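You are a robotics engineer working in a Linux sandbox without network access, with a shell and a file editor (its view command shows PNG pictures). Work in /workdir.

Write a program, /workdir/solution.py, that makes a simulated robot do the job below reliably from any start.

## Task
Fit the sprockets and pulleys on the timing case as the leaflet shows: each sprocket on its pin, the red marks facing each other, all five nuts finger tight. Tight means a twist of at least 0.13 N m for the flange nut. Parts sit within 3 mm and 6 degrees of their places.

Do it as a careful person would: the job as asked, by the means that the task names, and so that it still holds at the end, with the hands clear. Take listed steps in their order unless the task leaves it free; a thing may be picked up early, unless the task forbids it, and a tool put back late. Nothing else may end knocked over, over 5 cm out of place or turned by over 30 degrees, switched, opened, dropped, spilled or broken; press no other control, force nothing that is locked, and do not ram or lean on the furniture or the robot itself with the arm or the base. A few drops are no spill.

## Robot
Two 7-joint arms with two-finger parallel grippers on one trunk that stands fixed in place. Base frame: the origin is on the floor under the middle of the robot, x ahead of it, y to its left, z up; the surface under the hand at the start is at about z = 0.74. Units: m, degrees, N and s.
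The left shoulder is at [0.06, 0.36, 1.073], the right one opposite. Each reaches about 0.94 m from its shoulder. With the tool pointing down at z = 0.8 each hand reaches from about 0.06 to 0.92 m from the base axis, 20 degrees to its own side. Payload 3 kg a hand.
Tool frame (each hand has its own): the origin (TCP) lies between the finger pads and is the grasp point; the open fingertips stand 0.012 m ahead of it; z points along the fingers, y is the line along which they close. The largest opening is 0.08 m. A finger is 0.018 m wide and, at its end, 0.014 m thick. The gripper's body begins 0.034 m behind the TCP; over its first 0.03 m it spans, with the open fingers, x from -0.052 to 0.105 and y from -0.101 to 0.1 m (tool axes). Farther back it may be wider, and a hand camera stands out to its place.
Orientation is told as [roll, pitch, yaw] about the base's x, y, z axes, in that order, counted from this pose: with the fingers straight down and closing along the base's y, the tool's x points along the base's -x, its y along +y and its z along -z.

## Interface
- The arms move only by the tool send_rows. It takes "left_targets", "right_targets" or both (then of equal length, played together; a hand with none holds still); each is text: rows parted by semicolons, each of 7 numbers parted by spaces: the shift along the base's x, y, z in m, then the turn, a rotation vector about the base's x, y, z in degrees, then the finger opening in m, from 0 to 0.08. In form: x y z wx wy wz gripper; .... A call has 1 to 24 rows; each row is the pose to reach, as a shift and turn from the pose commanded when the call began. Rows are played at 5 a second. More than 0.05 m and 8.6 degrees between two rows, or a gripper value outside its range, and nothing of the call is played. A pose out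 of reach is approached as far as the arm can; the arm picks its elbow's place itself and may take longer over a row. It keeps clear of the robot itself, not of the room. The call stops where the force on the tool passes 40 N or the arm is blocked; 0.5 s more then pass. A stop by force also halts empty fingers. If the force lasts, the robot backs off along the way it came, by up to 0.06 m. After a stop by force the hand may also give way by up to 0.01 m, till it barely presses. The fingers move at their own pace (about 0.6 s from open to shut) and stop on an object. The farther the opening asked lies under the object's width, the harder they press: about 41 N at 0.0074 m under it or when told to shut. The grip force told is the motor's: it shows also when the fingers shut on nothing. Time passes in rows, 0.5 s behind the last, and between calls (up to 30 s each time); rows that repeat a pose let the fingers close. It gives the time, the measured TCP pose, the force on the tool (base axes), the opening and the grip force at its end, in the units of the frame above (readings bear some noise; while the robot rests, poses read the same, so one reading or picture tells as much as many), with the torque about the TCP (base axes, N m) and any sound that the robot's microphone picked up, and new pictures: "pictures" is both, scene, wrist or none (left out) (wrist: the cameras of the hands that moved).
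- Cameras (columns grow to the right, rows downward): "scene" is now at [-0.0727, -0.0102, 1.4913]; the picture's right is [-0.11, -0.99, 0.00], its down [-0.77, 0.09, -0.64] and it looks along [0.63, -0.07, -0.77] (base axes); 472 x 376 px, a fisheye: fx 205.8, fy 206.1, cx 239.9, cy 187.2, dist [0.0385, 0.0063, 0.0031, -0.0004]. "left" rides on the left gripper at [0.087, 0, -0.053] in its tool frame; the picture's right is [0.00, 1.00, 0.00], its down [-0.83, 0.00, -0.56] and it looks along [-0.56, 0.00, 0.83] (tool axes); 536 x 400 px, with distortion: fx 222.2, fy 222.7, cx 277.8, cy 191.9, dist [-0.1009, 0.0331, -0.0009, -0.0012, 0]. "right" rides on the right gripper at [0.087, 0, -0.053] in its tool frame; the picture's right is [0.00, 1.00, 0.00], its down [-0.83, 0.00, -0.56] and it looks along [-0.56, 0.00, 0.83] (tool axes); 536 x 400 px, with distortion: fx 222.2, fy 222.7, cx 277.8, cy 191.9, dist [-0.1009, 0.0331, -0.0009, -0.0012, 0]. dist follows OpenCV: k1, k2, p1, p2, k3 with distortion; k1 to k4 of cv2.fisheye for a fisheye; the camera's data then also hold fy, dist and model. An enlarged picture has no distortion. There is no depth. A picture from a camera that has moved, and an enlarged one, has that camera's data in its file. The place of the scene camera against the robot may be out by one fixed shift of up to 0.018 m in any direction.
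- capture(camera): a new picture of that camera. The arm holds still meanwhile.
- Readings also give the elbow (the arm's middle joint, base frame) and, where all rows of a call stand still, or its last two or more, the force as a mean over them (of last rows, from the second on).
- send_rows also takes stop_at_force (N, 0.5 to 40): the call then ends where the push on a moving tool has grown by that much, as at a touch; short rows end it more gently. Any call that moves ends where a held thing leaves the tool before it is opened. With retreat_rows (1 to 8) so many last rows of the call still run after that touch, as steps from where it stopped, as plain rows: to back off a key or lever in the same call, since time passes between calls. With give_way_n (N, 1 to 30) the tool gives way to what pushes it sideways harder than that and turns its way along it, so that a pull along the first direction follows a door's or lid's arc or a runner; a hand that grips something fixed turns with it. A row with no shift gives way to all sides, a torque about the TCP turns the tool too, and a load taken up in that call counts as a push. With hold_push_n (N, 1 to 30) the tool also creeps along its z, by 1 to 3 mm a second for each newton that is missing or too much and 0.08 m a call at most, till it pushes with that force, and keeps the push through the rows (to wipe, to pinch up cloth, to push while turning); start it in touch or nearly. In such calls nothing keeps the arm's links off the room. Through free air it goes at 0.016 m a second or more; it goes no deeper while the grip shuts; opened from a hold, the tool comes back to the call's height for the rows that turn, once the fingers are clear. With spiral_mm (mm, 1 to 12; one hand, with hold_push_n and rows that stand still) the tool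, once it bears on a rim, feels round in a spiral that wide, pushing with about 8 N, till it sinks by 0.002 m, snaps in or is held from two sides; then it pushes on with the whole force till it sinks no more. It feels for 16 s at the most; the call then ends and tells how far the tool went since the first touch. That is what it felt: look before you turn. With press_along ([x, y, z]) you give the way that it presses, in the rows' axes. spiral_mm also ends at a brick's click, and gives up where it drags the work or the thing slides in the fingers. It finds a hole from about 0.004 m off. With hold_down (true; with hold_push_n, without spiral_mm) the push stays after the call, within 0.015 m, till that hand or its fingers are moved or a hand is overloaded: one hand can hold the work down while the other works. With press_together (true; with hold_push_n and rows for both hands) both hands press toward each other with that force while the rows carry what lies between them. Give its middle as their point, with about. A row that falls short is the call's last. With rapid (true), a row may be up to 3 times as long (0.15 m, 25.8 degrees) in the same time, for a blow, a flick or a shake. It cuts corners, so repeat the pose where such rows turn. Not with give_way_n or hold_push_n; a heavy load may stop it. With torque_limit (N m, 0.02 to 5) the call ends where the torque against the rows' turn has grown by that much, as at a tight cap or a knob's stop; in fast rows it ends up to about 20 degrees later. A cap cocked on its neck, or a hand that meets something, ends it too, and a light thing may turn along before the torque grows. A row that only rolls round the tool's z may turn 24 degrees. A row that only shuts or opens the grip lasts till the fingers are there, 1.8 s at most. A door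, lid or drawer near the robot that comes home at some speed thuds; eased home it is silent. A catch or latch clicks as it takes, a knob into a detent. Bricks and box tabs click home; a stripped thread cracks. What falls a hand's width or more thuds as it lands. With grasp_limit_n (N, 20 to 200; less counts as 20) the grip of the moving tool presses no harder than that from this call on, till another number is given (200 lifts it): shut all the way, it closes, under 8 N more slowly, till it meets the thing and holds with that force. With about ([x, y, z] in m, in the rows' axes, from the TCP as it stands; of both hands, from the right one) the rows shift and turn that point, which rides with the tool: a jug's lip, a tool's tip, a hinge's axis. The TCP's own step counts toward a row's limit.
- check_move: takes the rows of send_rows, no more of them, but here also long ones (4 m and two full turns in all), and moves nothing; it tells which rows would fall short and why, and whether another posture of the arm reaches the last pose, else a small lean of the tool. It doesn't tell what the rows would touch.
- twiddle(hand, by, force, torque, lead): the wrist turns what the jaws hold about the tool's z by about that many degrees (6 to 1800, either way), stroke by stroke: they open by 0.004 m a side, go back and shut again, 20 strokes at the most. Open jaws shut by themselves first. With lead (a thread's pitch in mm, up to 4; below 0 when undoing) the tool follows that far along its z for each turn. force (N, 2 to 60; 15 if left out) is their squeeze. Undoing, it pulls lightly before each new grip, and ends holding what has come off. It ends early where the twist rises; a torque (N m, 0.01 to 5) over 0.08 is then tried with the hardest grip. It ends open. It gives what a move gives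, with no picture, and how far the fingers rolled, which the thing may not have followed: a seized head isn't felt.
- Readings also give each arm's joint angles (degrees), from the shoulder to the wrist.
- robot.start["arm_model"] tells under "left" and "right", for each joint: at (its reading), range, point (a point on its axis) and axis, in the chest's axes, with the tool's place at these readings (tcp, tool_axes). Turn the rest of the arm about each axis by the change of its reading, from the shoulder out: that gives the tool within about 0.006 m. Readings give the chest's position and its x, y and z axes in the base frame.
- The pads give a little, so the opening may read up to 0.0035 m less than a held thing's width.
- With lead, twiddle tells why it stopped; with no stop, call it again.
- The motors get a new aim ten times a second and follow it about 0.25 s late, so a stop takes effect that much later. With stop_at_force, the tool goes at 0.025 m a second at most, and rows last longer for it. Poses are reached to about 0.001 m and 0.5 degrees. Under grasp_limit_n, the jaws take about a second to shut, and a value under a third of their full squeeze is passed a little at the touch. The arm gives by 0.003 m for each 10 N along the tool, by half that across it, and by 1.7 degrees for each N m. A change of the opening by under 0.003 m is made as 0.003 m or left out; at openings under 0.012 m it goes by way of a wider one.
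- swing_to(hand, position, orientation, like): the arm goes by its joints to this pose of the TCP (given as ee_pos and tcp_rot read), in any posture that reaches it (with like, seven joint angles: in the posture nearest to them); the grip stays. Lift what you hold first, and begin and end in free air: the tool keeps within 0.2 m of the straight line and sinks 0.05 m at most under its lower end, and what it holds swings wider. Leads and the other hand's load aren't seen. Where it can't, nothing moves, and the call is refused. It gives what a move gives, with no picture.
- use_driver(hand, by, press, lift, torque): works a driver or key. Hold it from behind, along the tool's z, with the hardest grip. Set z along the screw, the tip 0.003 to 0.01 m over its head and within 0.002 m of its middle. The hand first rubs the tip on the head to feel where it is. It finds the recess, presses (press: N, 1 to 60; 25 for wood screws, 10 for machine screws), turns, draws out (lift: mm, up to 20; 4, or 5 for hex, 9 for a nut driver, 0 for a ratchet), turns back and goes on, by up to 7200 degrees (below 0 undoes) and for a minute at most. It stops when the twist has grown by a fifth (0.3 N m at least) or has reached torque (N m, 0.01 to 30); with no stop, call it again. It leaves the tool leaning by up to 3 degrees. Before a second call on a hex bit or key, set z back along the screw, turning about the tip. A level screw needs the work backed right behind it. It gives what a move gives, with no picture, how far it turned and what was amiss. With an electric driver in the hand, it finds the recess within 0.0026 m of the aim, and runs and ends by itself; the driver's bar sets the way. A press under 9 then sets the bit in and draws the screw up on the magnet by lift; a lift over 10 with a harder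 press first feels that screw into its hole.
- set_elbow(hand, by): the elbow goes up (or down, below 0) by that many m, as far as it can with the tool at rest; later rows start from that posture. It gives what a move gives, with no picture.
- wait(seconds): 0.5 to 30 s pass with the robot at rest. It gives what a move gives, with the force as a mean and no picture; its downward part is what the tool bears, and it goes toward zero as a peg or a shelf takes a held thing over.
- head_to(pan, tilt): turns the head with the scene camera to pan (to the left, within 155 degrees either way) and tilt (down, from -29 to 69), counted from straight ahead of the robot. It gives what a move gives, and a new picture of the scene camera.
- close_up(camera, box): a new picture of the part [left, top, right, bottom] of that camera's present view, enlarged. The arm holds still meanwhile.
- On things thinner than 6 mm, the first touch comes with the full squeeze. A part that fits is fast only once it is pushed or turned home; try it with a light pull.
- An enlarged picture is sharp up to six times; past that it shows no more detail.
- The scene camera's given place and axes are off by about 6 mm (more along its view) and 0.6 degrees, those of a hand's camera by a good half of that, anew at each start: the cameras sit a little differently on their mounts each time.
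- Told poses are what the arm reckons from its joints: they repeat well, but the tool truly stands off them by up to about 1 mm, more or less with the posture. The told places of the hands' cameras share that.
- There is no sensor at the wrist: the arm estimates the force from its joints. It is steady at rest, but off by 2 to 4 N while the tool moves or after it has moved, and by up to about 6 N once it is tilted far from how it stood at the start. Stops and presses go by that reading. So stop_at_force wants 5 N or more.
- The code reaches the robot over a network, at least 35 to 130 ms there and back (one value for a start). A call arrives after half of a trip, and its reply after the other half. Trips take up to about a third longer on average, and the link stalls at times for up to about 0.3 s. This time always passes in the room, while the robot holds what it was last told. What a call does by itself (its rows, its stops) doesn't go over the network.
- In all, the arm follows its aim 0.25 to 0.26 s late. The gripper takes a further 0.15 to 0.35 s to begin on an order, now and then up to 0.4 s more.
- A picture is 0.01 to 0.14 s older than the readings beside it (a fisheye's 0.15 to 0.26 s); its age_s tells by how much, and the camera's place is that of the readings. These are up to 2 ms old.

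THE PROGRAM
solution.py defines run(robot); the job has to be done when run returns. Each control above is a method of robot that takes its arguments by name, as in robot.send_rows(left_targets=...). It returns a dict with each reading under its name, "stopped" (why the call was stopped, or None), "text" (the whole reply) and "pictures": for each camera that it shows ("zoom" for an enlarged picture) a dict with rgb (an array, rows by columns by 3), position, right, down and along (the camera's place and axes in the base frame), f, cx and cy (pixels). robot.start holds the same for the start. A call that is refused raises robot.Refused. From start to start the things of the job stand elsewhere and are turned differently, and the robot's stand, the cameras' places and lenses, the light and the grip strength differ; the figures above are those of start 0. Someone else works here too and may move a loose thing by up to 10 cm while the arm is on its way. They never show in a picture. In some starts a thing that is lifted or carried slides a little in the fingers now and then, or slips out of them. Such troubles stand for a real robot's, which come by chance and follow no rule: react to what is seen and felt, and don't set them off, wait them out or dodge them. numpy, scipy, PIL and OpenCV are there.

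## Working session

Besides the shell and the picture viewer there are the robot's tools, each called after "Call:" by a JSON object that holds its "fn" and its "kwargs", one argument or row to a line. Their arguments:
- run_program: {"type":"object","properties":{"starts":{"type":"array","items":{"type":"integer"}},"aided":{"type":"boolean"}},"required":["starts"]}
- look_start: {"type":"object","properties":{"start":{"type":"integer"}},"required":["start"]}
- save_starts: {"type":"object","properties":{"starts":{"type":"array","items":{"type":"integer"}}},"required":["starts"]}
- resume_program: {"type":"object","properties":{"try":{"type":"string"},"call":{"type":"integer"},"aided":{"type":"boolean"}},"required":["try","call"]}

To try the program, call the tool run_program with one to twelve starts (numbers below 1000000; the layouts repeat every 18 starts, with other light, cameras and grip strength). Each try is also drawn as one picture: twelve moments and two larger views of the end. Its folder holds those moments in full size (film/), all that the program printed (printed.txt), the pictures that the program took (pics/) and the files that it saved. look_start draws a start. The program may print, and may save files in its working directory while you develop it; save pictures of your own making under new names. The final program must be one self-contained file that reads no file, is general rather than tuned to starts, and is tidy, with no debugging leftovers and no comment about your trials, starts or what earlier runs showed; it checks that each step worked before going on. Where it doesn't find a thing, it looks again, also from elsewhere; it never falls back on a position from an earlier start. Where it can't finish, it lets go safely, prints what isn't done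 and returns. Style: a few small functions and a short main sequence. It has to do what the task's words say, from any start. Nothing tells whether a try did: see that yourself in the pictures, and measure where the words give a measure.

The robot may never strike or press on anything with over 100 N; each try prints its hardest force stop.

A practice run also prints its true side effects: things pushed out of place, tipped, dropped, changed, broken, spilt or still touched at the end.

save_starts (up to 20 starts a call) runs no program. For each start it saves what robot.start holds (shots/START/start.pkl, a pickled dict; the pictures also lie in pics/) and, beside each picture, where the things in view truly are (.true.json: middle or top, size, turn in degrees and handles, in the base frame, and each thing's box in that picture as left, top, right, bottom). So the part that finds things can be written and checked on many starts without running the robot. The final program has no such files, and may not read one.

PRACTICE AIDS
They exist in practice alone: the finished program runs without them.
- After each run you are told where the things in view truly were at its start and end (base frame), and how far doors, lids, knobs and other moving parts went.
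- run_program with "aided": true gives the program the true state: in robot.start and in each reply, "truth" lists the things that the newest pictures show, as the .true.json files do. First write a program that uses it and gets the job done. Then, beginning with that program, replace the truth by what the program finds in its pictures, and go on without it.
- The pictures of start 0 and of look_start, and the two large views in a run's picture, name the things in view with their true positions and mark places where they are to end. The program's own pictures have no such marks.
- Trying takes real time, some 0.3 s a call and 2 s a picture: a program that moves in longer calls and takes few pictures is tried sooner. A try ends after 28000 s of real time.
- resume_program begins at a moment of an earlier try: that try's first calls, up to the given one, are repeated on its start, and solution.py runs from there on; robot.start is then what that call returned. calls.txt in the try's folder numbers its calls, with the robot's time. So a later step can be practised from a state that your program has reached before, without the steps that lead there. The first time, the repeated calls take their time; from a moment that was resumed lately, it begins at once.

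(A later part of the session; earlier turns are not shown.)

```bash
cd /workdir; sed -n 860,1300p dev/main.py
```

```text
    """How good each of the TURNS of a grasp is for a part at pose."""
    values = np.full(len(TURNS), -np.inf)
    follows = (TURNS % 180 == 0) | (abs(pose[4]) < 6 or side.width == 0)
    for i in np.flatnonzero(((TURNS - side.turn) % side.period == 0) & follows):
        at = holding(pose, grasp + (0, 0, 0, TURNS[i], 0))
        slack = hand.slack(at) if abs(at[3] - hand.bearing(at)) < 220 else -1
        if slack > 0 and lowest_point(at) > floor + 3:
            room = min(clearance(at, side.width + spare + 2 * aside, obstacles) for aside in {0, abs(grasp[1])})
            if room > 0.7:
                values[i] = 2 * min(room, 5) + room / 10 + min(slack, 25) / 5 - abs(at[3] - hand.bearing(at)) / 50
    return values


def best_plan(bench, hands, part, goal, seat, grips):
    """The best way to take a part with one of the grips, and to put it at goal; None if there is none."""
    kind, obstacles, best, best_merit = part.kind, bench.obstacles(part), None, -np.inf
    for hand, grip in product(hands, grips):
        take = merits(hand, part.pose, grip.take, grip.side, grip.spare, obstacles, bench.case[2])
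        if take.max() == -np.inf:
            continue
        side = Side(grip.side.width, 0, 360 if seat and kind is PIN else 10)
        put = merits(hand, goal, grip.put, side, min(grip.spare + 1, 5), obstacles, bench.case[2])
        merit = take[:, None] + put - abs(goal[3] + TURNS - part.pose[3] - TURNS[:, None]) / 200
        merit += grip.spare / 2 - abs(grip.take) @ (1 / 4, 1 / 10, 0, 0, 1 / 8) + 4 * (grip.side is kind.sides[0])
        if seat and kind in (CAM, CRANK) or grip.side.width == 0:
            merit[(TURNS - TURNS[:, None]) % 360 != 0] = -np.inf
        i, j = np.unravel_index(merit.argmax(), merit.shape)
        if merit[i, j] > best_merit:
            turn, best_merit = np.array([0, 0, 0, TURNS[i], 0]), merit[i, j]
            best = Plan(hand, part, grip._replace(take=grip.take + turn, put=grip.put + turn),
                        goal + (0, 0, 0, TURNS[j] - TURNS[i], 0), seat)
    return best


def options(bench, part, seat):
    """(goal, seat, grips) for what can be done with a part, the most direct first."""
    kind = part.kind
    if kind not in FALLEN and part.pose[4] == 0:
        yield chain(bench.case, seat.pose), seat, carrying_grips(kind, kind.tips[:1], [(0, -3 * (kind is PIN))])
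    spots = bench.free_spots()
    if kind in FALLEN:
        yield from ((spot, None, tipping_grips(kind)) for spot in spots + [part.pose])
    yield from ((spot, None, carrying_grips(kind, kind.tips, AWKWARD)) for spot in spots[:2])
    if kind.name == NUT.name:
        yield from ((spot, None, carrying_grips(kind, kind.tips, CRAMPED)) for spot in spots[:2])
    if part.pose[2] < bench.floor(part.pose) + 10:
        yield from ((goal, None, dragging_grips(kind)) for goal in bench.ways_out(part))


def make_plan(bench, hands, part, seat):
    plans = (best_plan(bench, hands, part, *option) for option in options(bench, part, seat))
    return next((plan for plan in plans if plan), None)


# ------------------------------------------------------------------ the work

class Fitter:
    """The two hands at the bench."""

    def __init__(self, robot):
        self.robot, self.bench, self.surveys = robot, Bench(), 0
        self.hands = [Hand(robot, side) for side in ('left', 'right')]
        self.busy, self.approached = self.hands[0], None

    def travel(self, hand, goal, rest=0):
        """Rise, and go to a pose over the table."""
        if hand.pose[2] < TRAVEL - 4:
            hand.go(at_height(hand.pose, TRAVEL), stride=25)
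        for stop in self.bench.route(hand, goal):
            hand.go(stop)
        hand.go(goal, rest=rest)

    def park(self, hand):
        goal = np.array([350, hand.shoulder[1] * 1.5, OVERVIEW, 0, 0])
        try:
            if np.linalg.norm(hand.pose[:3] - goal[:3]) > 10:
                self.travel(hand, goal)
        except OutOfReach:
            hand.swing(goal)

    def use(self, hand):
        """Get the other hand out of this one's way."""
        for other in self.hands:
            if other is not hand:
                self.park(other)
        self.busy = hand
        return hand

    def overview(self):
        """Pictures of the whole table, from somewhat different places each time."""
        shift_x, shift_y = ((0, 0), (35, 50), (-60, -50))[self.surveys % 3]
        self.surveys, views = self.surveys + 1, []
        for hand in sorted(self.hands, key=lambda h: h.pose[2]):
            own, side = [], np.sign(self.use(hand).shoulder[1])
            for x, y, tilt in ((420, 145, 0), (690, 145, 0), (690, 445, 0), (420, 445, 0)):
                self.travel(hand, np.array([x + shift_x, side * y + shift_y, OVERVIEW, 0, tilt]), rest=1)
                own.append(hand.look())
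            maps = [view.from_above() for view in own]
            hand.table_tint = np.median(np.vstack([tint(image)[seen & (abs(MAP_Y) < 500)] for image, seen in maps]), 0)
            views += own
        return views

    def survey(self, views=None):
        charts = [Chart(view) for view in views or self.overview()]
        self.bench.map_furniture(charts)
        self.bench.find_parts(charts)

    def calibrate(self, hand):
        """Measure, from several sides of the studs, where the case is and how the camera sits on the hand."""
        def mount(values):
            return hand.told_mount @ rigid(Rotation.from_rotvec(values[8:], degrees=True).as_matrix(), values[5:8])

        def place(values, view):
            return np.linalg.inv(view.tool @ mount(values)) @ frame(values[:5])

        views, side = [], np.sign(self.use(hand).shoulder[1])
        for x, height, turn, tilt in ((-50, 200, 0, 20), (-50, 135, 85, 0), (-70, 200, 40, -20), (-70, 135, 0, -20),
                                      (-50, 200, -45, 0), (-50, 135, -95, 0)):
            pose = chain(self.bench.case, (x, -60, height, 0, tilt))
            pose[3] = hand.bearing(pose) + side * turn
            self.travel(hand, pose, rest=3)
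            views.append(hand.look())
        values, share = align(views, CASE, place, np.r_[self.bench.case, np.zeros(6)],
                              (5, 5, 2, 1, 0, 3, 3, 3, .4, .4, .4), search=(12, 12))
        if share < 0.4:
            raise Trouble(f'the {hand.side} camera does not make out the studs')
        hand.mount, hand.case = mount(values), values[:5]

    def prepare(self):
        """Find the case, calibrate both cameras on it and find the parts."""
        for hand in self.hands:
            hand.go(at_height(hand.pose, OVERVIEW))
        while self.bench.case is None:
            if self.surveys == 3:
                raise Trouble('the timing case is not to be seen')
            views = self.overview()
            self.bench.case = find_case(views)
        self.bench.map_furniture([Chart(view) for view in views])
        for hand in self.hands[::-1]:
            self.calibrate(hand)
        self.bench.case = np.mean([hand.case for hand in self.hands], 0)
        self.survey(views)

    def locate(self, hand, part, yaw, guesses, doubt, search=(0, 0)):
        """The guess that the camera bears out, made exact. Unless it is plain, looks from elsewhere too."""
        views, shift = [], (0, 0, hand.case[2] - self.bench.case[2], 0, 0)
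        guesses = [Part(kind, pose + shift) for kind, pose in guesses]
        for pose in self.bench.viewpoints(hand, part, yaw):
            self.travel(self.use(hand), pose, rest=3)
            views = views[-1:] + [hand.look(part.pose[:3] + (0, 0, part.kind.height / 2), part.kind.radius + 24)]
            share, found = best_fit(views, guesses, doubt, search)
            if share < 0.55 and len(views) > 1 and any(search):
                propped_share, propped = best_fit(views, leanings(guesses), (9, 9, 4, 25, 10), search)
                if propped_share > max(share, 0.4) + 0.1:
                    return propped
            if share > 0.4 and len(views) > 1 or share > 0.55 and found.kind not in FALLEN:
                return found
        return None

    def examine(self, hand, part, yaw):
        """Have a close look at a loose part, and note how it truly lies."""
        found = self.locate(hand, part, yaw, self.bench.postures(part), (9, 9, 0, 10, 0), (18, 18))
        if found is None:
            self.bench.misses.append(part)
            raise Trouble('it is not where it was seen')
        self.bench.loose = [found if other is part else other for other in self.bench.loose]
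        return found

    def inspect(self, seat):
        """The part on this seat, home or not; None if there is none."""
        if seat is not self.approached:
            return None
        hand, kind = self.busy, seat.kind
        home = Part(kind, at_height(chain(hand.case, seat.pose), self.bench.case[2] + seat.pose[2]))
        guesses = [Part(kind, home.pose + (0, 0, up, 0, 0)) for up in range(0, seat.entry - seat.pose[2] + 1, 5)]
        return self.locate(hand, home, hand.pose[3], guesses, (.7, .7, 2.5, 5, 0))

    def is_home(self, part, seat):
        error = part.pose - chain(self.busy.case, seat.pose)
        return abs(error[2]) < 4 and (part.kind not in (CAM, CRANK) or abs(wrap(error[3])) < 7)

    def choose(self, seat):
        """Look at the loose parts for this seat, the nearest first, until there is a plan for one."""
        bench, goal = self.bench, chain(self.bench.case, seat.pose)
        parts = [part for part in bench.loose if part.kind.name == seat.kind.name]
        for part in sorted(parts, key=lambda p: np.hypot(*(p.pose - goal)[:2])):
            plan = make_plan(bench, self.hands, part, seat)
            hand = plan.hand if plan else min(self.hands, key=lambda h: np.linalg.norm(h.shoulder - part.pose[:3]))
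            part = self.examine(hand, part, holding(part.pose, plan.grip.take)[3] if plan else hand.bearing(part.pose))
            plan = make_plan(bench, self.hands, part, seat)
            if plan and plan.hand is not hand:
                part = self.examine(plan.hand, part, holding(part.pose, plan.grip.take)[3])
                plan = make_plan(bench, [plan.hand], part, seat)
            if plan:
                return plan
        raise Trouble('none can be gripped where it is' if parts else 'none is to be seen')

    def reach(self, plan):
        """Bring the fingers down round the part, or onto it. Returns how much higher than planned they are."""
        hand, (kind, pose), grip = self.use(plan.hand), plan.part, plan.grip
        goal = holding(pose, grip.take)
        hand.jaws = min(80, grip.side.width + grip.spare + 2 * abs(grip.take[1]))
        self.travel(hand, at_height(goal, TRAVEL))
        hand.settle(at_height(goal, goal[2] + kind.height - min(kind.tips) + 5 + abs(pose[4]) / 4))
        hand.move(goal, stride=5, rest=2, stop_at_force=10)
        self.bench.fumbles = np.vstack([self.bench.fumbles, hand.fingertips()])
        if hand.pose[2] > goal[2] + (3 if grip.side.width else 9):
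            raise Trouble('the fingers met something on the way down')
        if hand.pose[2] > goal[2] + 0.6:
            hand.move(at_height(goal, hand.pose[2] + 0.2), rest=1)
        return hand.pose[2] - goal[2]

    def pick(self, plan):
        hand, grasp = plan.hand, plan.grip.take * (1, 0, 1, 1, 1) + (0, 0, self.reach(plan), 0, 0)
        self.approached = None
        if hand.set_jaws(0) or not -4 < hand.opening - plan.grip.side.width < 2.5:
            raise Trouble('the fingers did not get hold of it')
        hand.load, self.bench.fumbles = (plan.part.kind, grasp), NOTHING
        self.bench.loose = [part for part in self.bench.loose if part is not plan.part]
        hand.go(at_height(hand.pose, TRAVEL), stride=20)

    def drag(self, plan):
        """Draw a part that the fingers can't get round out of its corner, with their tips pressed on it."""
        hand = plan.hand
        self.reach(plan)
        hand.play([hand.pose] * 8, hold_push_n=7)
        hand.move(at_height(holding(plan.goal, plan.grip.put), hand.pose[2]), stride=2, hold_push_n=7)
        hand.go(at_height(hand.pose, TRAVEL), stride=20)
        self.bench.loose = [p._replace(pose=plan.goal) if p is plan.part else p for p in self.bench.loose]
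        self.bench.fumbles = NOTHING

    def held(self, hand):
        """The grasp that the hand has of its load now."""
        kind, grasp = hand.load
        if hand.opening < 3:
            raise Trouble('it slipped out of the fingers')
        middle = apply(hand.tool @ np.linalg.inv(grasp_frame(grasp)), (0, 0, kind.height / 2))
        view, doubt = hand.look(middle, kind.radius + 14), (1, .3, .5, 3 * (kind.key is not None), 1)
        seen, share = max((align([view], kind.solids, in_hand, grasp + (0, 0, slid, 0, 0), doubt, search=(0, 3))
                           for slid in (0, 4, 8)), key=lambda fit: fit[1] - abs(fit[0] - grasp) @ (.06, 0, .01, 0, 0))
        return np.r_[seen[:4], grasp[4]] if share > 0.3 else grasp

    def insert(self, plan):
        """Lower the load onto its seat as far as it goes, feeling round wherever it catches."""
        hand, seat = plan.hand, plan.seat
        self.approached = seat
        pose = np.r_[chain(hand.case, seat.pose)[:3], plan.goal[3:]]
        self.travel(hand, at_height(holding(pose, hand.load[1]), TRAVEL), rest=2)
        grasp = self.held(hand)
        goal = holding(pose, grasp)
        entry = goal[2] + seat.entry - seat.pose[2]
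        home = entry - 1.3 if seat.kind is NUT else goal[2] + max(0, 12 - grasp[2]) * (seat.kind is WASHER)
        hand.settle(at_height(goal, entry + 4))
        for _ in range(3):
            hand.move(at_height(goal, home - 2), stride=5, rest=1, stop_at_force=8 if seat.kind is NUT else 14)
            caught = hand.pose[2]
            if caught < home + 1.7 and seat.kind is not NUT:
                break
            hand.play([hand.pose] * 2, hold_push_n=8, spiral_mm=3)
            goal[:2] = hand.pose[:2]
            if seat.kind is NUT or hand.pose[2] > caught - 1.5:
                break
        if hand.pose[2] > max(entry - 3.5, home + 3.5):
            raise Trouble('it does not go on')

    def resists(self, hand):
        """Whether the nut between the fingers withstands a further turn."""
        sixth = np.array([0, 0, 0, 60, 0])
        if hand.slack(hand.pose - sixth) < 0:
            hand.go(hand.pose + sixth)
        enough = hand.twist + 0.25
        hand.set_jaws(0)
        for _ in range(20):
            if hand.move(hand.pose - sixth / 20, rest=1) or hand.twist > enough:
                break
        return hand.twist > enough

    def tighten(self, hand):
        hand.load = None
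        for count in range(4):
            if (hand.twiddle() or count >= 2) and self.resists(hand):
                return
        raise Trouble('it does not come tight')

    def release(self, hand):
        hand.load = None
        hand.move(at_height(hand.pose, hand.pose[2] + 0.4), rest=1)
        hand.set_jaws(min(80, hand.opening + 7))
        hand.go(at_height(hand.pose, max(hand.pose[2], TRAVEL)), stride=20)

    def set_down(self, hand, spot, grasp):
        """Put the hand's load on the table."""
        kind, goal = hand.load[0], holding(spot, grasp)
        self.travel(hand, at_height(goal, TRAVEL))
        hand.go(at_height(goal, goal[2] + 14), stride=25)
        hand.move(at_height(goal, goal[2] - 3), stride=2, rest=1, stop_at_force=6)
        self.release(hand)
        self.bench.loose.append(Part(kind, spot))

    def let_go(self):
        """Empty the hand, putting what it still holds on a free spot."""
        hand = self.busy
        with suppress(Trouble, self.robot.Refused):
            if hand.load and hand.opening > 3:
                spot, grasp = self.bench.free_spots()[0], hand.load[1]
                self.set_down(hand, spot + (0, 0, 0, hand.bearing(spot) - grasp[3], 0), grasp)
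        with suppress(Trouble, self.robot.Refused):
            self.release(hand)
            self.park(hand)

    def fetch(self, seat, started):
        """Take up a part for this seat. One that is badly placed is first moved, or stood up."""
        for _ in range(6):
            plan = make_plan(self.bench, [self.busy], started, seat) if started else self.choose(seat)
            if plan is None:
                break
            if plan.grip.side.width == 0:
                self.drag(plan)
                continue
            self.pick(plan)
            if plan.seat:
                return plan
            self.set_down(plan.hand, plan.goal, plan.grip.put)
            started = None
        raise Trouble('no good grip of it is to be had')

    def attempt(self, seat, started):
        """Put a part on this seat. started is the one that is on it already without being home, if any."""
        if started and seat.kind is NUT:
            plan = make_plan(self.bench, [self.busy], started, seat)
            if plan is None or plan.seat is None:
                raise Trouble('the fingers do not get round it')
            self.reach(plan)
        else:
            plan = self.fetch(seat, started)
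            self.insert(plan)
        if seat.kind is NUT:
            self.tighten(plan.hand)
        self.release(plan.hand)

    def fit(self, seat):
        """Work on a seat until the camera shows its part home; after trouble, go on from how things stand."""
        started, completed = None, False
        for count in range(9):
            try:
                if count:
                    started = self.inspect(seat)
                    if started and completed and self.is_home(started, seat):
                        self.bench.fitted.append(seat)
                        return
                    if started is None:
                        self.survey()
                completed = False
                self.attempt(seat, started)
                completed = True
            except (Trouble, self.robot.Refused) as trouble:
                print(f'{seat.kind.name} at the {seat.where} stud: {trouble}')
                self.let_go()
        raise Trouble('too many attempts')


def run(robot):
    fitter = Fitter(robot)
    try:
        fitter.prepare()
        for seat in SEATS:
            fitter.fit(seat)
    except (Trouble, robot.Refused) as trouble:
        fitter.let_go()
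        missing = [f'{seat.kind.name} ({seat.where})' for seat in SEATS if seat not in fitter.bench.fitted]
        print(f'Stopped: {trouble}. Not fitted: {", ".join(missing)}.')
    for hand in fitter.hands:
        with suppress(Trouble, robot.Refused):
            fitter.park(hand)
```

```bash
cd /workdir; cat dev/hooks.py; cat dev/drop.py; cat dev/tr.sh; cat dev/build.sh; cat dev/ov.py; nproc
```

```text
# ================= development hooks
import pickle as _pk, time as _tm, traceback as _tb
np.set_printoptions(precision=2, suppress=True, linewidth=220)
_LOG = open('log.txt', 'w'); _S = dict(n=0, clock=0, calls=0, t0=_tm.time())
def log(*a): print('%7.1f %5.0f c%-4d' % (_S['clock'], _tm.time() - _S['t0'], _S['calls']), *a, file=_LOG, flush=True)
class _Proxy:
    def __init__(s, r): s.__dict__['_r'] = r
    def __getattr__(s, k):
        v = getattr(s._r, k)
        if k in ('start', 'Refused'): return v
        def f(**kw):
            r = v(**kw); _S['calls'] += 1; _S['clock'] = r.get('clock', _S['clock'])
            side = kw.get('hand') or kw.get('camera') or ('left' if 'left_targets' in kw else 'right')
            if k != 'close_up' and side + '_ee_pos' in r:
                o = {a: b for a, b in kw.items() if 'targets' not in a}
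                extra = [l for l in r['text'].split('\n') if l.strip() and not l.startswith(('clock', 'left_', 'right_', 'chest', 'head pan', 'left joints', 'right joints', 'truth', 'stopped', 'stops so far'))]
                log('    ', k[:4], side[0], len(kw.get(side + '_targets', '').split(';')), np.array(r[side + '_ee_pos']) * 1e3, r[side + '_tcp_rot'], 'F', r[side + '_force'], 'T', r[side + '_torque'][2], 'g%.1f' % (r[side + '_opening'] * 1e3), o or '', ('STOP ' + r['stopped'].replace('the force on the tool changed by as much as was asked', 'touch').split('; the commanded')[0]) if r['stopped'] else '', extra or '')
            _truth(r)
            return r
        return f
_T = {}
def _truth(r):
    t = r.get('truth')
    if not t: return
    for q in (t['things'] if isinstance(t, dict) else t):
        if 'centre' not in q: continue
        key = (q['name'], tuple(q['centre']), q.get('tilt'))
        if key not in _T:
            if _S['n'] > 8: log('      truth', q['name'], np.array(q['centre']) * 1e3, q.get('yaw'), 'tilt', q.get('tilt'))
            _T[key] = 1
_vi = View.__init__
def _view_init(s, hand, picture):
    _vi(s, hand, picture); s.n = _S['n']; _S['n'] += 1
    _pk.dump(dict(picture=picture, side=hand.side, pose=hand.pose, told=hand.told_mount, mount=hand.mount, case=hand.case, opening=hand.opening), open('v%03d.pkl' % s.n, 'wb'))
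View.__init__ = _view_init
_al = align
def _draw(views, solids, place, v):
    for w in views:
        im = cv2.resize(w.image.astype('u1'), None, fx=2, fy=2, interpolation=cv2.INTER_CUBIC)
        for u in w.trace(solids, place(v, w))[1]: cv2.circle(im, (int(u[0] * 2 + 1), int(u[1] * 2 + 1)), 1, (255, 0, 255), -1)
        cv2.imwrite('o%03d.jpg' % w.n, im[::-1, ::-1, ::-1])
def align(views, solids, place, guess, doubt, search=(0, 0)):
    v, share = _al(views, solids, place, guess, doubt, search)
    if len(views) > 2 or place is in_hand:
        log('  align v%03d' % views[0].n, place.__name__, len(solids), v, 'd', (v - np.array(guess, float))[:5], 'share %.2f' % share)
        if len(views) == 1 and share > _S.get(('b', views[0].n), -1): _S['b', views[0].n] = share; _draw(views, solids, place, v)
    return v, share
_rec = recognise; _R = []
def recognise(views, guess, doubt, search):
    if _R and _R[0][0][-1] is not views[-1]: _flush()
    r = _rec(views, guess, doubt, search); _R.append((views, guess, r)); return r
def _flush():
    if not _R: return
    views, guess, (share, (kind, pose)) = max(_R, key=lambda q: q[2][0]); by = {}
    for _, g, (sh, p) in _R: k = 'lean%d' % g.kind.lie[4] if g.pose[4] else '%d@%.0f' % (g.kind.lie[4], g.pose[2] // 5 * 5); by[k] = max(by.get(k, 0), round(float(sh), 2))
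    log('  seen', ','.join('v%03d' % w.n for w in views), kind.name[:5], kind.lie[4], pose, 'd', (pose - guess.pose)[:3], 'share %.2f' % share, by)
    _draw(views, kind.solids, lambda v, w: np.linalg.inv(w.camera) @ frame(v) @ frame(kind.lie), pose); _R.clear()
def _wrap(cls, name, show):
    f = getattr(cls, name)
    def g(s, *a, **k):
        try: r = f(s, *a, **k)
        except Trouble as t: log('TROUBLE in', name, t); raise
        log(name.upper(), show(s, a, r)); return r
    setattr(cls, name, g)
_wrap(Bench, 'find_parts', lambda s, a, r: ' '.join('%s(%.0f,%.0f)' % (p.kind.name[:5], *p.pose[:2]) for p in s.loose) + ' tall ' + str([(p.min(0).round(), p.max(0).round()) for p in s.tall]))
_wrap(Fitter, 'locate', lambda s, a, r: (_flush(), r is not None)[1])
_wrap(Fitter, 'choose', lambda s, a, r: '%s->%s lie %d %s %s %s take %s put %s goal %s direct %s' % (a[0].kind.name, a[0].where, r.part.kind.lie[4], r.part.pose, r.hand.side, (r.grip.side.width, r.grip.spare), r.grip.take, r.grip.put[[0, 2, 4]], r.goal, r.seat is not None))
_wrap(Fitter, 'attempt', lambda s, a, r: '%s->%s' % (a[0].kind.name, a[0].where))
_wrap(Fitter, 'is_home', lambda s, a, r: '%s %s' % (r, a[0].pose - chain(s.busy.case, a[1].pose)))
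_wrap(Fitter, 'resists', lambda s, a, r: r)
_run = run
def run(robot):
    try: (globals().get('experiment') or _run)(_Proxy(robot))
    except SystemExit: log("GAVE UP")
    except Exception: log(_tb.format_exc()); print(_tb.format_exc()[-300:])
    log('END')


_ins = Fitter.insert; _dropped = set(); _rng = np.random.default_rng()
def _insert(s, plan):
    key = SEATS.index(plan.seat)
    if key not in _dropped and _rng.random() < 0.6:
        _dropped.add(key); hand = plan.hand; s.approached = plan.seat
        goal = at_height(holding(np.r_[chain(hand.case, plan.seat.pose)[:3], plan.goal[3:]], hand.load[1]), TRAVEL)
        f = max(0, _rng.uniform(-0.4, 1)); at = hand.pose + f * (goal - hand.pose); at[4] = _rng.uniform(-30, 30) if plan.seat.kind is NUT else _rng.uniform(-6, 6)
        s.travel(hand, at); log('DROP', plan.seat.kind.name, hand.pose, 'f %.2f' % f)
        hand.set_jaws(min(80, hand.opening + 8)); hand.load = None
        s.robot.wait(seconds=2); hand.look(hand.pose[:3] * (1, 1, 0) + (0, 0, 750), 400)
        raise Trouble('dropped on purpose')
    _dropped.add(key)
    return _ins(s, plan)
Fitter.insert = _insert
_lg = Fitter.let_go
def _let_go(s):
    _S['troubles'] += 1
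    if _S['troubles'] > 3: _lg(s); raise KeyError
    _lg(s)
Fitter.let_go = _let_go
def experiment(robot):
    fitter = Fitter(robot)
    fitter.prepare()
    for seat in SEATS:
        _S['troubles'] = 0
        if seat.kind not in (PIN, CAM): fitter.approached = seat; log('NEGATIVE', seat.kind.name, fitter.inspect(seat) is not None); fitter.approached = None
        try: fitter.fit(seat)
        except (Trouble, KeyError):
            log('SKIPPED', seat.kind.name)
            if seat.kind is not NUT: return
#!/bin/bash
# tr.sh run start before
grep -B${3:-6} "TROUBLE in attempt\|Traceback" /workdir/runs/$1_start$2/log.txt | sed 's/^ *//; s/  */ /g; s/ tall \[.*//' | cut -c1-${4:-200}
#!/bin/bash
cd /workdir/dev; cat main.py hooks.py "$@" > ../solution.py; python3 -m pyflakes main.py 2>/dev/null; python3 -m py_compile ../solution.py
import sys,cv2,numpy as np
# usage: ov.py cols scale run_start:n ...
cols=int(sys.argv[1]); sc=float(sys.argv[2]); ims=[]
for a in sys.argv[3:]:
    r,s,ns=a.split(':')
    for n in ns.split(','):
        im=cv2.imread('/workdir/runs/%s_start%s/o%03d.jpg'%(r,s,int(n))); im=cv2.resize(im,(int(1072*sc),int(800*sc)),interpolation=cv2.INTER_AREA)
        cv2.putText(im,s+':'+n,(5,25),0,0.8,(0,255,255),2); ims.append(im)
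while len(ims)%cols: ims.append(ims[0]*0)
cv2.imwrite('/workdir/pics/t.png',np.vstack([np.hstack(ims[i:i+cols]) for i in range(0,len(ims),cols)]))
2
```

```bash
cd /workdir; grep -n "row 1 steps" runs/025_start26/log.txt | head -3; grep -n "row 1 steps" runs/025_start26/printed.txt | head; ls runs/025_start26 | head -20; wc -l runs/025_start*/log.txt
```

```text
10:flange nut at the near cam stud: row 1 steps farther than a row can; nothing moved
11:flange nut at the near cam stud: row 1 steps farther than a row can; nothing moved
12:flange nut at the near cam stud: row 1 steps farther than a row can; nothing moved
13:flange nut at the crank stud: row 1 steps farther than a row can; nothing moved
14:flange nut at the crank stud: row 1 steps farther than a row can; nothing moved
15:flange nut at the crank stud: row 1 steps farther than a row can; nothing moved
16:flange nut at the crank stud: row 1 steps farther than a row can; nothing moved
17:flange nut at the tensioner stud: row 1 steps farther than a row can; nothing moved
18:flange nut at the tensioner stud: row 1 steps farther than a row can; nothing moved
19:flange nut at the tensioner stud: row 1 steps farther than a row can; nothing moved
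calls.txt
film
film.png
log.txt
o020.jpg
o022.jpg
o023.jpg
o024.jpg
o033.jpg
o034.jpg
o035.jpg
o036.jpg
o037.jpg
o038.jpg
o039.jpg
o040.jpg
o041.jpg
o042.jpg
o043.jpg
o044.jpg
  1060 runs/025_start26/log.txt
   171 runs/025_start27/log.txt
   487 runs/025_start31/log.txt
  1205 runs/025_start32/log.txt
  2923 total
```

```bash
cd /workdir; cat runs/025_start26/printed.txt | head -14; tail -75 runs/025_start26/log.txt | sed 's/^ *//; s/  */ /g; s/ tall \[.*//' | cut -c1-230
```

```text
drive pin at the far cam stud: dropped on purpose
sprocket washer at the far cam stud: dropped on purpose
sprocket washer at the near cam stud: dropped on purpose
crank sprocket at the crank stud: dropped on purpose
belt guide at the crank stud: dropped on purpose
tensioner pulley at the tensioner stud: dropped on purpose
idler pulley at the idler stud: dropped on purpose
flange nut at the far cam stud: dropped on purpose
flange nut at the near cam stud: dropped on purpose
flange nut at the near cam stud: row 1 steps farther than a row can; nothing moved
flange nut at the near cam stud: row 1 steps farther than a row can; nothing moved
flange nut at the near cam stud: row 1 steps farther than a row can; nothing moved
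flange nut at the crank stud: row 1 steps farther than a row can; nothing moved
flange nut at the crank stud: row 1 steps farther than a row can; nothing moved
1914.0 2150 c880 send l 22 [521.2 -14.7 785.5] [-0.2, -0.3, -75.0] F [3.7, 1.2, -2.5] T 0.07 g0.0 {'hold_push_n': 7} 
1914.9 2150 c881 send l 1 [521.7 -12.7 783.7] [-0.1, 0.0, -74.5] F [3.1, 0.2, -1.4] T 0.07 g0.0 {'hold_push_n': 7} 
1916.5 2151 c882 send l 5 [521.8 -12.9 864.9] [-0.1, 0.0, -74.6] F [3.4, 1.5, -3.1] T -0.06 g0.0 
1922.7 2157 c883 send l 16 [ 350.4 538.7 1089.9] [-0.4, 0.1, 0.0] F [2.2, -0.7, -2.8] T -0.02 g0.0 
1927.0 2160 c884 send r 18 [521.9 -13.1 864.7] [0.0, 0.1, 22.0] F [1.1, 0.5, 0.3] T -0.1 g76.0 
1931.4 2165 c886 send r 11 [522. -13.2 864.3] [-0.1, 0.0, -37.9] F [1.4, 0.1, 0.0] T -0.31 g76.0 
1931.4 2166 c887 seen v236 flang 180 [524.63 -19.41 755.29 43.1 0. ] d [ 2.68 -5.54 0. ] share 0.73 {'0@755': 0.29, '106@755': 0.54, '180@755': 0.73}
1931.4 2168 c887 seen v236,v237 flang 180 [524.72 -19.46 755.29 43.11 0. ] d [ 2.78 -5.59 0. ] share 0.72 {'0@755': 0.21, '106@755': 0.47, '180@755': 0.72}
1931.4 2168 c887 LOCATE True
1951.4 2197 c888 send r 15 [ 349.6 -539.6 1089.5] [0.2, -0.1, -3.3] F [1.6, 2.8, -0.6] T -0.27 g76.0 
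1955.9 2201 c889 send l 19 [525.2 -20.2 864.3] [0.1, -0.1, -77.0] F [3.5, 0.9, -2.0] T 0.0 g0.0 
1960.7 2208 c891 send l 12 [525. -20.1 864.7] [0.0, 0.1, -17.1] F [2.4, 0.7, -2.2] T 0.07 g0.0 
1960.7 2209 c892 seen v238 flang 180 [526.43 -21.42 757.23 43.24 0. ] d [ 1.71 -1.96 0. ] share 0.67 {'0@755': 0.3, '106@755': 0.48, '180@755': 0.67}
1960.7 2212 c892 seen v238,v239 flang 180 [526.29 -21.49 757.23 41.74 0. ] d [ 1.57 -2.03 0. ] share 0.68 {'0@755': 0.2, '106@755': 0.35, '180@755': 0.68}
1960.7 2212 c892 LOCATE True
1960.7 2220 c892 CHOOSE flange nut->idler lie 180 [526.29 -21.49 757.23 41.74 0. ] left (22, 9) take [ -4.86 -27. 15.6 -120. -4. ] put [-4.86 15.6 -4. ] goal [ 410. -120. 740.26 80. 0. ] direct False
1973.8 2230 c893 send l 9 [499.3 -23.3 864.9] [0.0, -4.0, -78.4] F [3.7, 1.7, -2.5] T -0.06 g80.0 
1975.4 2231 c894 send l 5 [499. -23.1 787.7] [0.0, -3.9, -78.3] F [3.2, 2.2, -3.6] T 0.09 g80.0 
1976.8 2233 c895 send l 4 [498.9 -23.2 787.7] [0.0, -3.9, -78.3] F [3.2, 2.1, -3.5] T 0.08 g80.0 
1978.3 2234 c896 send l 4 [498.7 -22. 787.6] [0.0, -3.9, -78.3] F [3.3, 1.9, -2.4] T 0.02 g80.0 
1979.9 2235 c897 send l 5 [499.3 -22.3 772.9] [0.0, -3.9, -78.3] F [3.4, 0.7, -2.6] T 0.12 g80.0 {'stop_at_force': 10} 
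1982.0 2237 c898 send l 2 [499.6 -22.1 773.5] [0.0, -4.0, -78.3] F [3.4, 0.8, 1.1] T 0.01 g20.6 
1983.6 2240 c899 send l 5 [499.6 -21.8 865.2] [-0.1, -3.9, -78.3] F [4.3, 0.7, -3.2] T -0.15 g20.6 
1985.4 2243 c900 send l 6 [ 407. -116.4 865.6] [-0.2, -3.9, -40.3] F [4.0, 1.3, -2.8] T 0.02 g20.6 
1986.8 2245 c901 send l 4 [ 406.9 -117.5 769.8] [-0.2, -3.9, -40.3] F [1.1, 0.7, -1.5] T 0.04 g20.6 
1989.0 2247 c902 send l 10 [ 406.9 -116.8 759.2] [-0.2, -3.9, -40.3] F [2.4, 1.8, -2.4] T 0.21 g20.6 {'stop_at_force': 6} STOP stopped in row 8 (left hand): touch 
1990.0 2249 c903 send l 2 [ 407. -116.8 759.2] [-0.2, -3.9, -40.3] F [2.3, 1.9, -2.3] T 0.21 g20.6 
1991.5 2250 c904 send l 2 [ 406.9 -116.8 759.2] [0.1, -4.2, -40.3] F [2.9, 1.6, -2.0] T 0.12 g27.7 
1993.3 2252 c905 send l 6 [ 407. -116.6 864.7] [0.2, -4.2, -40.3] F [4.2, -0.8, -2.5] T -0.02 g27.7 
1998.0 2256 c906 send l 18 [ 349.4 539.7 1090.6] [0.0, -0.1, 0.2] F [3.3, 1.5, -3.2] T 0.01 g27.7 
2001.7 2258 c907 send r 15 [ 409.7 -119.1 864. ] [-0.2, 0.0, 76.5] F [1.4, 0.9, -1.1] T -0.22 g76.0 
2006.2 2264 c909 send r 11 [ 410. -119.4 864. ] [0.1, -0.2, 16.6] F [1.4, 0.8, 0.0] T 0.09 g76.0 
2006.2 2265 c910 seen v240 flang 180 [ 408.16 -117.95 739.29 15.53 0. ] d [-1.84 2.05 0. ] share 0.66 {'0@735': 0.34, '106@735': 0.49, '180@735': 0.66}
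2006.2 2267 c910 seen v240,v241 flang 180 [ 408.08 -117.86 739.29 24.68 0. ] d [-1.92 2.14 0. ] share 0.71 {'0@735': 0.24, '106@735': 0.35, '180@735': 0.71}
2006.2 2267 c910 LOCATE True
2006.2 2268 c910 CHOOSE flange nut->idler lie 180 [ 408.08 -117.86 739.29 24.68 0. ] right (22, 7) take [ -2.79 0. 17.92 60. -31. ] put [10.41 16.47 45. ] goal [390. 120. 740.26 10. 0. ] direct False
2012.2 2272 c911 send r 10 [ 408. -120. 864.9] [2.0, -31.0, 80.7] F [0.7, 1.2, -0.9] T -0.2 g28.6 
2014.1 2274 c912 send r 6 [ 407.8 -119.9 771.2] [2.2, -31.0, 80.4] F [0.7, 1.0, -0.4] T 0.03 g28.6 
2015.5 2275 c913 send r 4 [ 407.9 -119.6 772.2] [0.0, -30.8, 84.8] F [1.8, 0.2, -0.2] T -0.1 g28.6 
2016.9 2276 c914 send r 4 [ 407.6 -120.7 772.1] [0.0, -30.8, 84.8] F [1.8, 0.3, -0.1] T -0.07 g28.6 
2018.6 2277 c915 send r 5 [ 407.4 -120.7 757.2] [0.0, -30.8, 84.8] F [2.3, 0.5, -0.7] T -0.05 g28.6 {'stop_at_force': 10} 
2020.0 2279 c916 send r 2 [ 407.4 -120.7 757.1] [0.0, -30.8, 84.8] F [2.4, 0.5, -0.7] T -0.04 g20.8 
2022.0 2282 c917 send r 6 [ 407.8 -120.6 865. ] [0.0, -30.8, 84.7] F [0.2, 0.8, -0.9] T -0.28 g20.8 
2024.8 2286 c918 send r 11 [393.7 129.2 865.1] [0.1, 44.9, 70.3] F [0.1, -0.7, -0.6] T -0.01 g20.8 
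2026.3 2288 c919 send r 4 [393.7 129.1 770.2] [0.2, 45.0, 70.4] F [2.5, -0.1, -0.2] T -0.27 g20.8 
2028.9 2291 c920 send r 10 [394.1 129.5 755.6] [0.2, 45.1, 70.4] F [1.4, -1.5, 3.7] T -0.13 g20.8 {'stop_at_force': 6} 
2029.9 2292 c921 send r 2 [394.2 129.5 755.7] [0.2, 45.0, 70.4] F [2.4, -1.6, 0.0] T -0.16 g20.8 
2031.4 2293 c922 send r 2 [394.1 129.5 755.7] [0.2, 45.0, 70.9] F [3.3, -1.0, -0.2] T -0.35 g27.8 
2033.2 2294 c923 send r 6 [394.3 128.7 865.3] [0.2, 44.9, 70.9] F [-0.1, -0.9, -0.9] T -0.14 g27.8 
2037.8 2297 c924 send r 19 [ 761.3 -395.6 865.1] [0.0, -0.1, -29.6] F [1.6, 0.0, -0.3] T -0.19 g27.8 
2037.8 2299 c925 seen v242 flang 0 [ 764.5 -399.52 739.29 47.9 0. ] d [ 3.27 -4.16 0. ] share 0.62 {'0@735': 0.62, '106@735': 0.4, '180@735': 0.26}
2037.8 2299 c925 LOCATE True
2037.8 2299 c925 CHOOSE flange nut->idler lie 0 [ 764.5 -399.52 739.29 47.9 0. ] right (17, 9) take [ 0. 0. 16.5 -30. 0. ] put [ 0. 16.5 0. ] goal [675.69 -68.35 794.26 49.77 0. ] direct True
2041.6 2302 c926 send r 7 [ 764.3 -399.9 864.8] [0.1, 0.1, 18.4] F [1.9, 0.4, -0.1] T -0.11 g24.8 
2043.4 2303 c927 send r 6 [ 764.8 -399.6 769.1] [0.1, 0.1, 18.2] F [1.4, 0.3, 0.2] T -0.04 g24.8 
2045.0 2304 c928 send r 5 [ 764.9 -399.4 756.2] [0.1, 0.1, 18.2] F [0.4, 0.0, 0.1] T -0.09 g24.8 {'stop_at_force': 10} 
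2046.5 2305 c929 send r 2 [ 764.9 -399.5 756.2] [0.1, 0.1, 18.2] F [0.4, 0.1, 0.0] T -0.08 g16.3 
2048.3 2307 c930 send r 6 [ 764.8 -399.6 864.7] [0.1, 0.1, 18.2] F [3.4, 0.0, -0.9] T -0.25 g16.3 
2051.1 2311 c931 send r 11 [675.5 -67.2 864.9] [-0.2, 0.0, 20.0] F [0.9, -0.2, 1.2] T -0.16 g16.3 
2051.1 2312 c932 align v243 in_hand 3 [ 0.17 -0.28 16.98 -29.17 0.19] d [ 0.17 -0.28 0.07 0.83 0.19] share 0.61
2051.1 2312 c932 align v243 in_hand 3 [ -2.94 -0.09 19.9 -29.67 0.57] d [-2.94 -0.09 -1.01 0.33 0.57] share 0.38
2051.1 2312 c932 align v243 in_hand 3 [ 0.01 -0.14 24.95 -29.82 0. ] d [ 0.01 -0.14 0.05 0.18 0. ] share 0.07
2053.2 2314 c933 send r 5 [675.7 -66.9 824.4] [-0.2, 0.0, 20.5] F [1.3, -0.9, -0.2] T -0.03 g16.3 
2054.4 2316 c934 send r 3 [675.6 -67.2 819.3] [-0.1, 0.0, 20.5] F [-0.8, 0.0, 2.7] T 0.07 g16.3 {'stop_at_force': 8} 
2059.1 2322 c935 send r 2 [675.5 -67.2 819.3] [-0.2, -0.4, 20.7] F [0.9, 0.2, -1.6] T 0.08 g16.3 {'hold_push_n': 8, 'spiral_mm': 3} STOP stopped in row 2 (right hand): it sank and bears again, or is held from two sides ['the right
2065.2 2330 c936 twid r 1 [675.6 -66.9 819. ] [0.0, -0.3, -39.4] F [2.2, 0.6, 0.8] T -0.1 g26.6 {'hand': 'right', 'by': 60, 'lead': 1.5, 'torque': 0.3} ['fingers rolled: 60.0', 'strokes: 1']
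2066.3 2331 c937 send r 2 [675.6 -66.9 819. ] [0.0, -0.3, -39.4] F [2.2, 0.6, 0.9] T -0.1 g26.6 
2067.5 2331 c938 send r 2 [675.6 -66.9 819. ] [0.0, -0.3, -39.4] F [2.2, 0.7, 0.9] T -0.09 g33.6 
2068.7 2332 c939 send r 3 [676. -67.6 865.5] [0.0, -0.4, -39.4] F [3.0, -0.3, 0.5] T -0.34 g33.6 
2068.7 2332 c939 ATTEMPT flange nut->idler
2070.2 2333 c940 send r 4 [675.2 -67.3 865.2] [0.3, 0.0, -39.4] F [3.1, -1.3, 0.6] T -0.24 g33.6 
2070.2 2334 c941 seen v244 flang 0 [674.93 -66.77 802.89 50.92 0. ] d [-0.15 0.2 -0.4 ] share 0.65 {'0@790': 0.28, '0@795': 0.29, '0@800': 0.65}
2070.2 2334 c941 LOCATE True
2070.2 2334 c941 IS_HOME False [-0.15 0.2 9.6 51.04 0. ]
2070.2 2334 c941 END
```

```bash
cd /workdir; cat runs/025_start26/printed.txt | tail -n +10; grep -n "DROP\|SKIPPED\|NEGATIVE\|TROUBLE in attempt" runs/025_start26/log.txt | cut -c1-150
```

```text
flange nut at the near cam stud: row 1 steps farther than a row can; nothing moved
flange nut at the near cam stud: row 1 steps farther than a row can; nothing moved
flange nut at the near cam stud: row 1 steps farther than a row can; nothing moved
flange nut at the crank stud: row 1 steps farther than a row can; nothing moved
flange nut at the crank stud: row 1 steps farther than a row can; nothing moved
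flange nut at the crank stud: row 1 steps farther than a row can; nothing moved
flange nut at the crank stud: row 1 steps farther than a row can; nothing moved
flange nut at the tensioner stud: row 1 steps farther than a row can; nothing moved
flange nut at the tensioner stud: row 1 steps farther than a row can; nothing moved
flange nut at the tensioner stud: row 1 steps farther than a row can; nothing moved
flange nut at the tensioner stud: row 1 steps farther than a row can; nothing moved
44:  104.5   130 c56   DROP drive pin [714.4 105.  865.8  -2.2  -0.6] f 0.31
48:  108.6   134 c59   TROUBLE in attempt dropped on purpose
264:  434.0   507 c224  NEGATIVE sprocket washer False
276:  449.8   521 c233  DROP sprocket washer [713.9 179.6 864.4   4.2   4.3] f 0.39
279:  453.8   525 c236  TROUBLE in attempt dropped on purpose
335:  547.0   625 c289  NEGATIVE sprocket washer False
346:  560.1   638 c297  DROP sprocket washer [779.4 300.6 865.7 -10.   -1.2] f 0.00
349:  564.2   641 c300  TROUBLE in attempt dropped on purpose
404:  666.0   765 c352  NEGATIVE crank sprocket True
418:  693.5   788 c363  DROP crank sprocket [ 635.  -349.1  864.9   18.3    5.5] f 0.25
421:  697.6   792 c366  TROUBLE in attempt dropped on purpose
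477:  807.1   924 c419  NEGATIVE belt guide False
490:  824.3   940 c429  DROP belt guide [ 674.7 -289.8  865.7    0.    -3.8] f 0.00
493:  828.4   944 c432  TROUBLE in attempt dropped on purpose
549:  915.5  1043 c485  NEGATIVE tensioner pulley False
562:  935.2  1060 c495  DROP tensioner pulley [ 546.4 -146.4  864.9   19.6    4.3] f 0.74
565:  939.2  1064 c498  TROUBLE in attempt dropped on purpose
618: 1027.6  1160 c548  NEGATIVE idler pulley False
630: 1044.2  1173 c557  DROP idler pulley [ 693.2 -126.3  864.1   14.8   -1.4] f 0.48
633: 1048.2  1177 c560  TROUBLE in attempt dropped on purpose
686: 1135.3  1257 c610  NEGATIVE flange nut False
703: 1170.3  1295 c623  DROP flange nut [534.7   3.6 865.  -12.2  14.4] f 0.49
706: 1174.3  1299 c626  TROUBLE in attempt dropped on purpose
839: 1571.3  1747 c746  NEGATIVE flange nut False
850: 1588.5  1768 c754  DROP flange nut [523.9 -15.3 864.5  37.5 -10.1] f 0.82
853: 1592.6  1773 c757  TROUBLE in attempt dropped on purpose
922: 1781.4  2004 c826  SKIPPED flange nut
930: 1792.8  2014 c832  NEGATIVE flange nut False
943: 1809.8  2027 c844  SKIPPED flange nut
951: 1820.8  2039 c850  NEGATIVE flange nut False
964: 1837.6  2054 c862  SKIPPED flange nut
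972: 1846.9  2066 c868  NEGATIVE flange nut False
```

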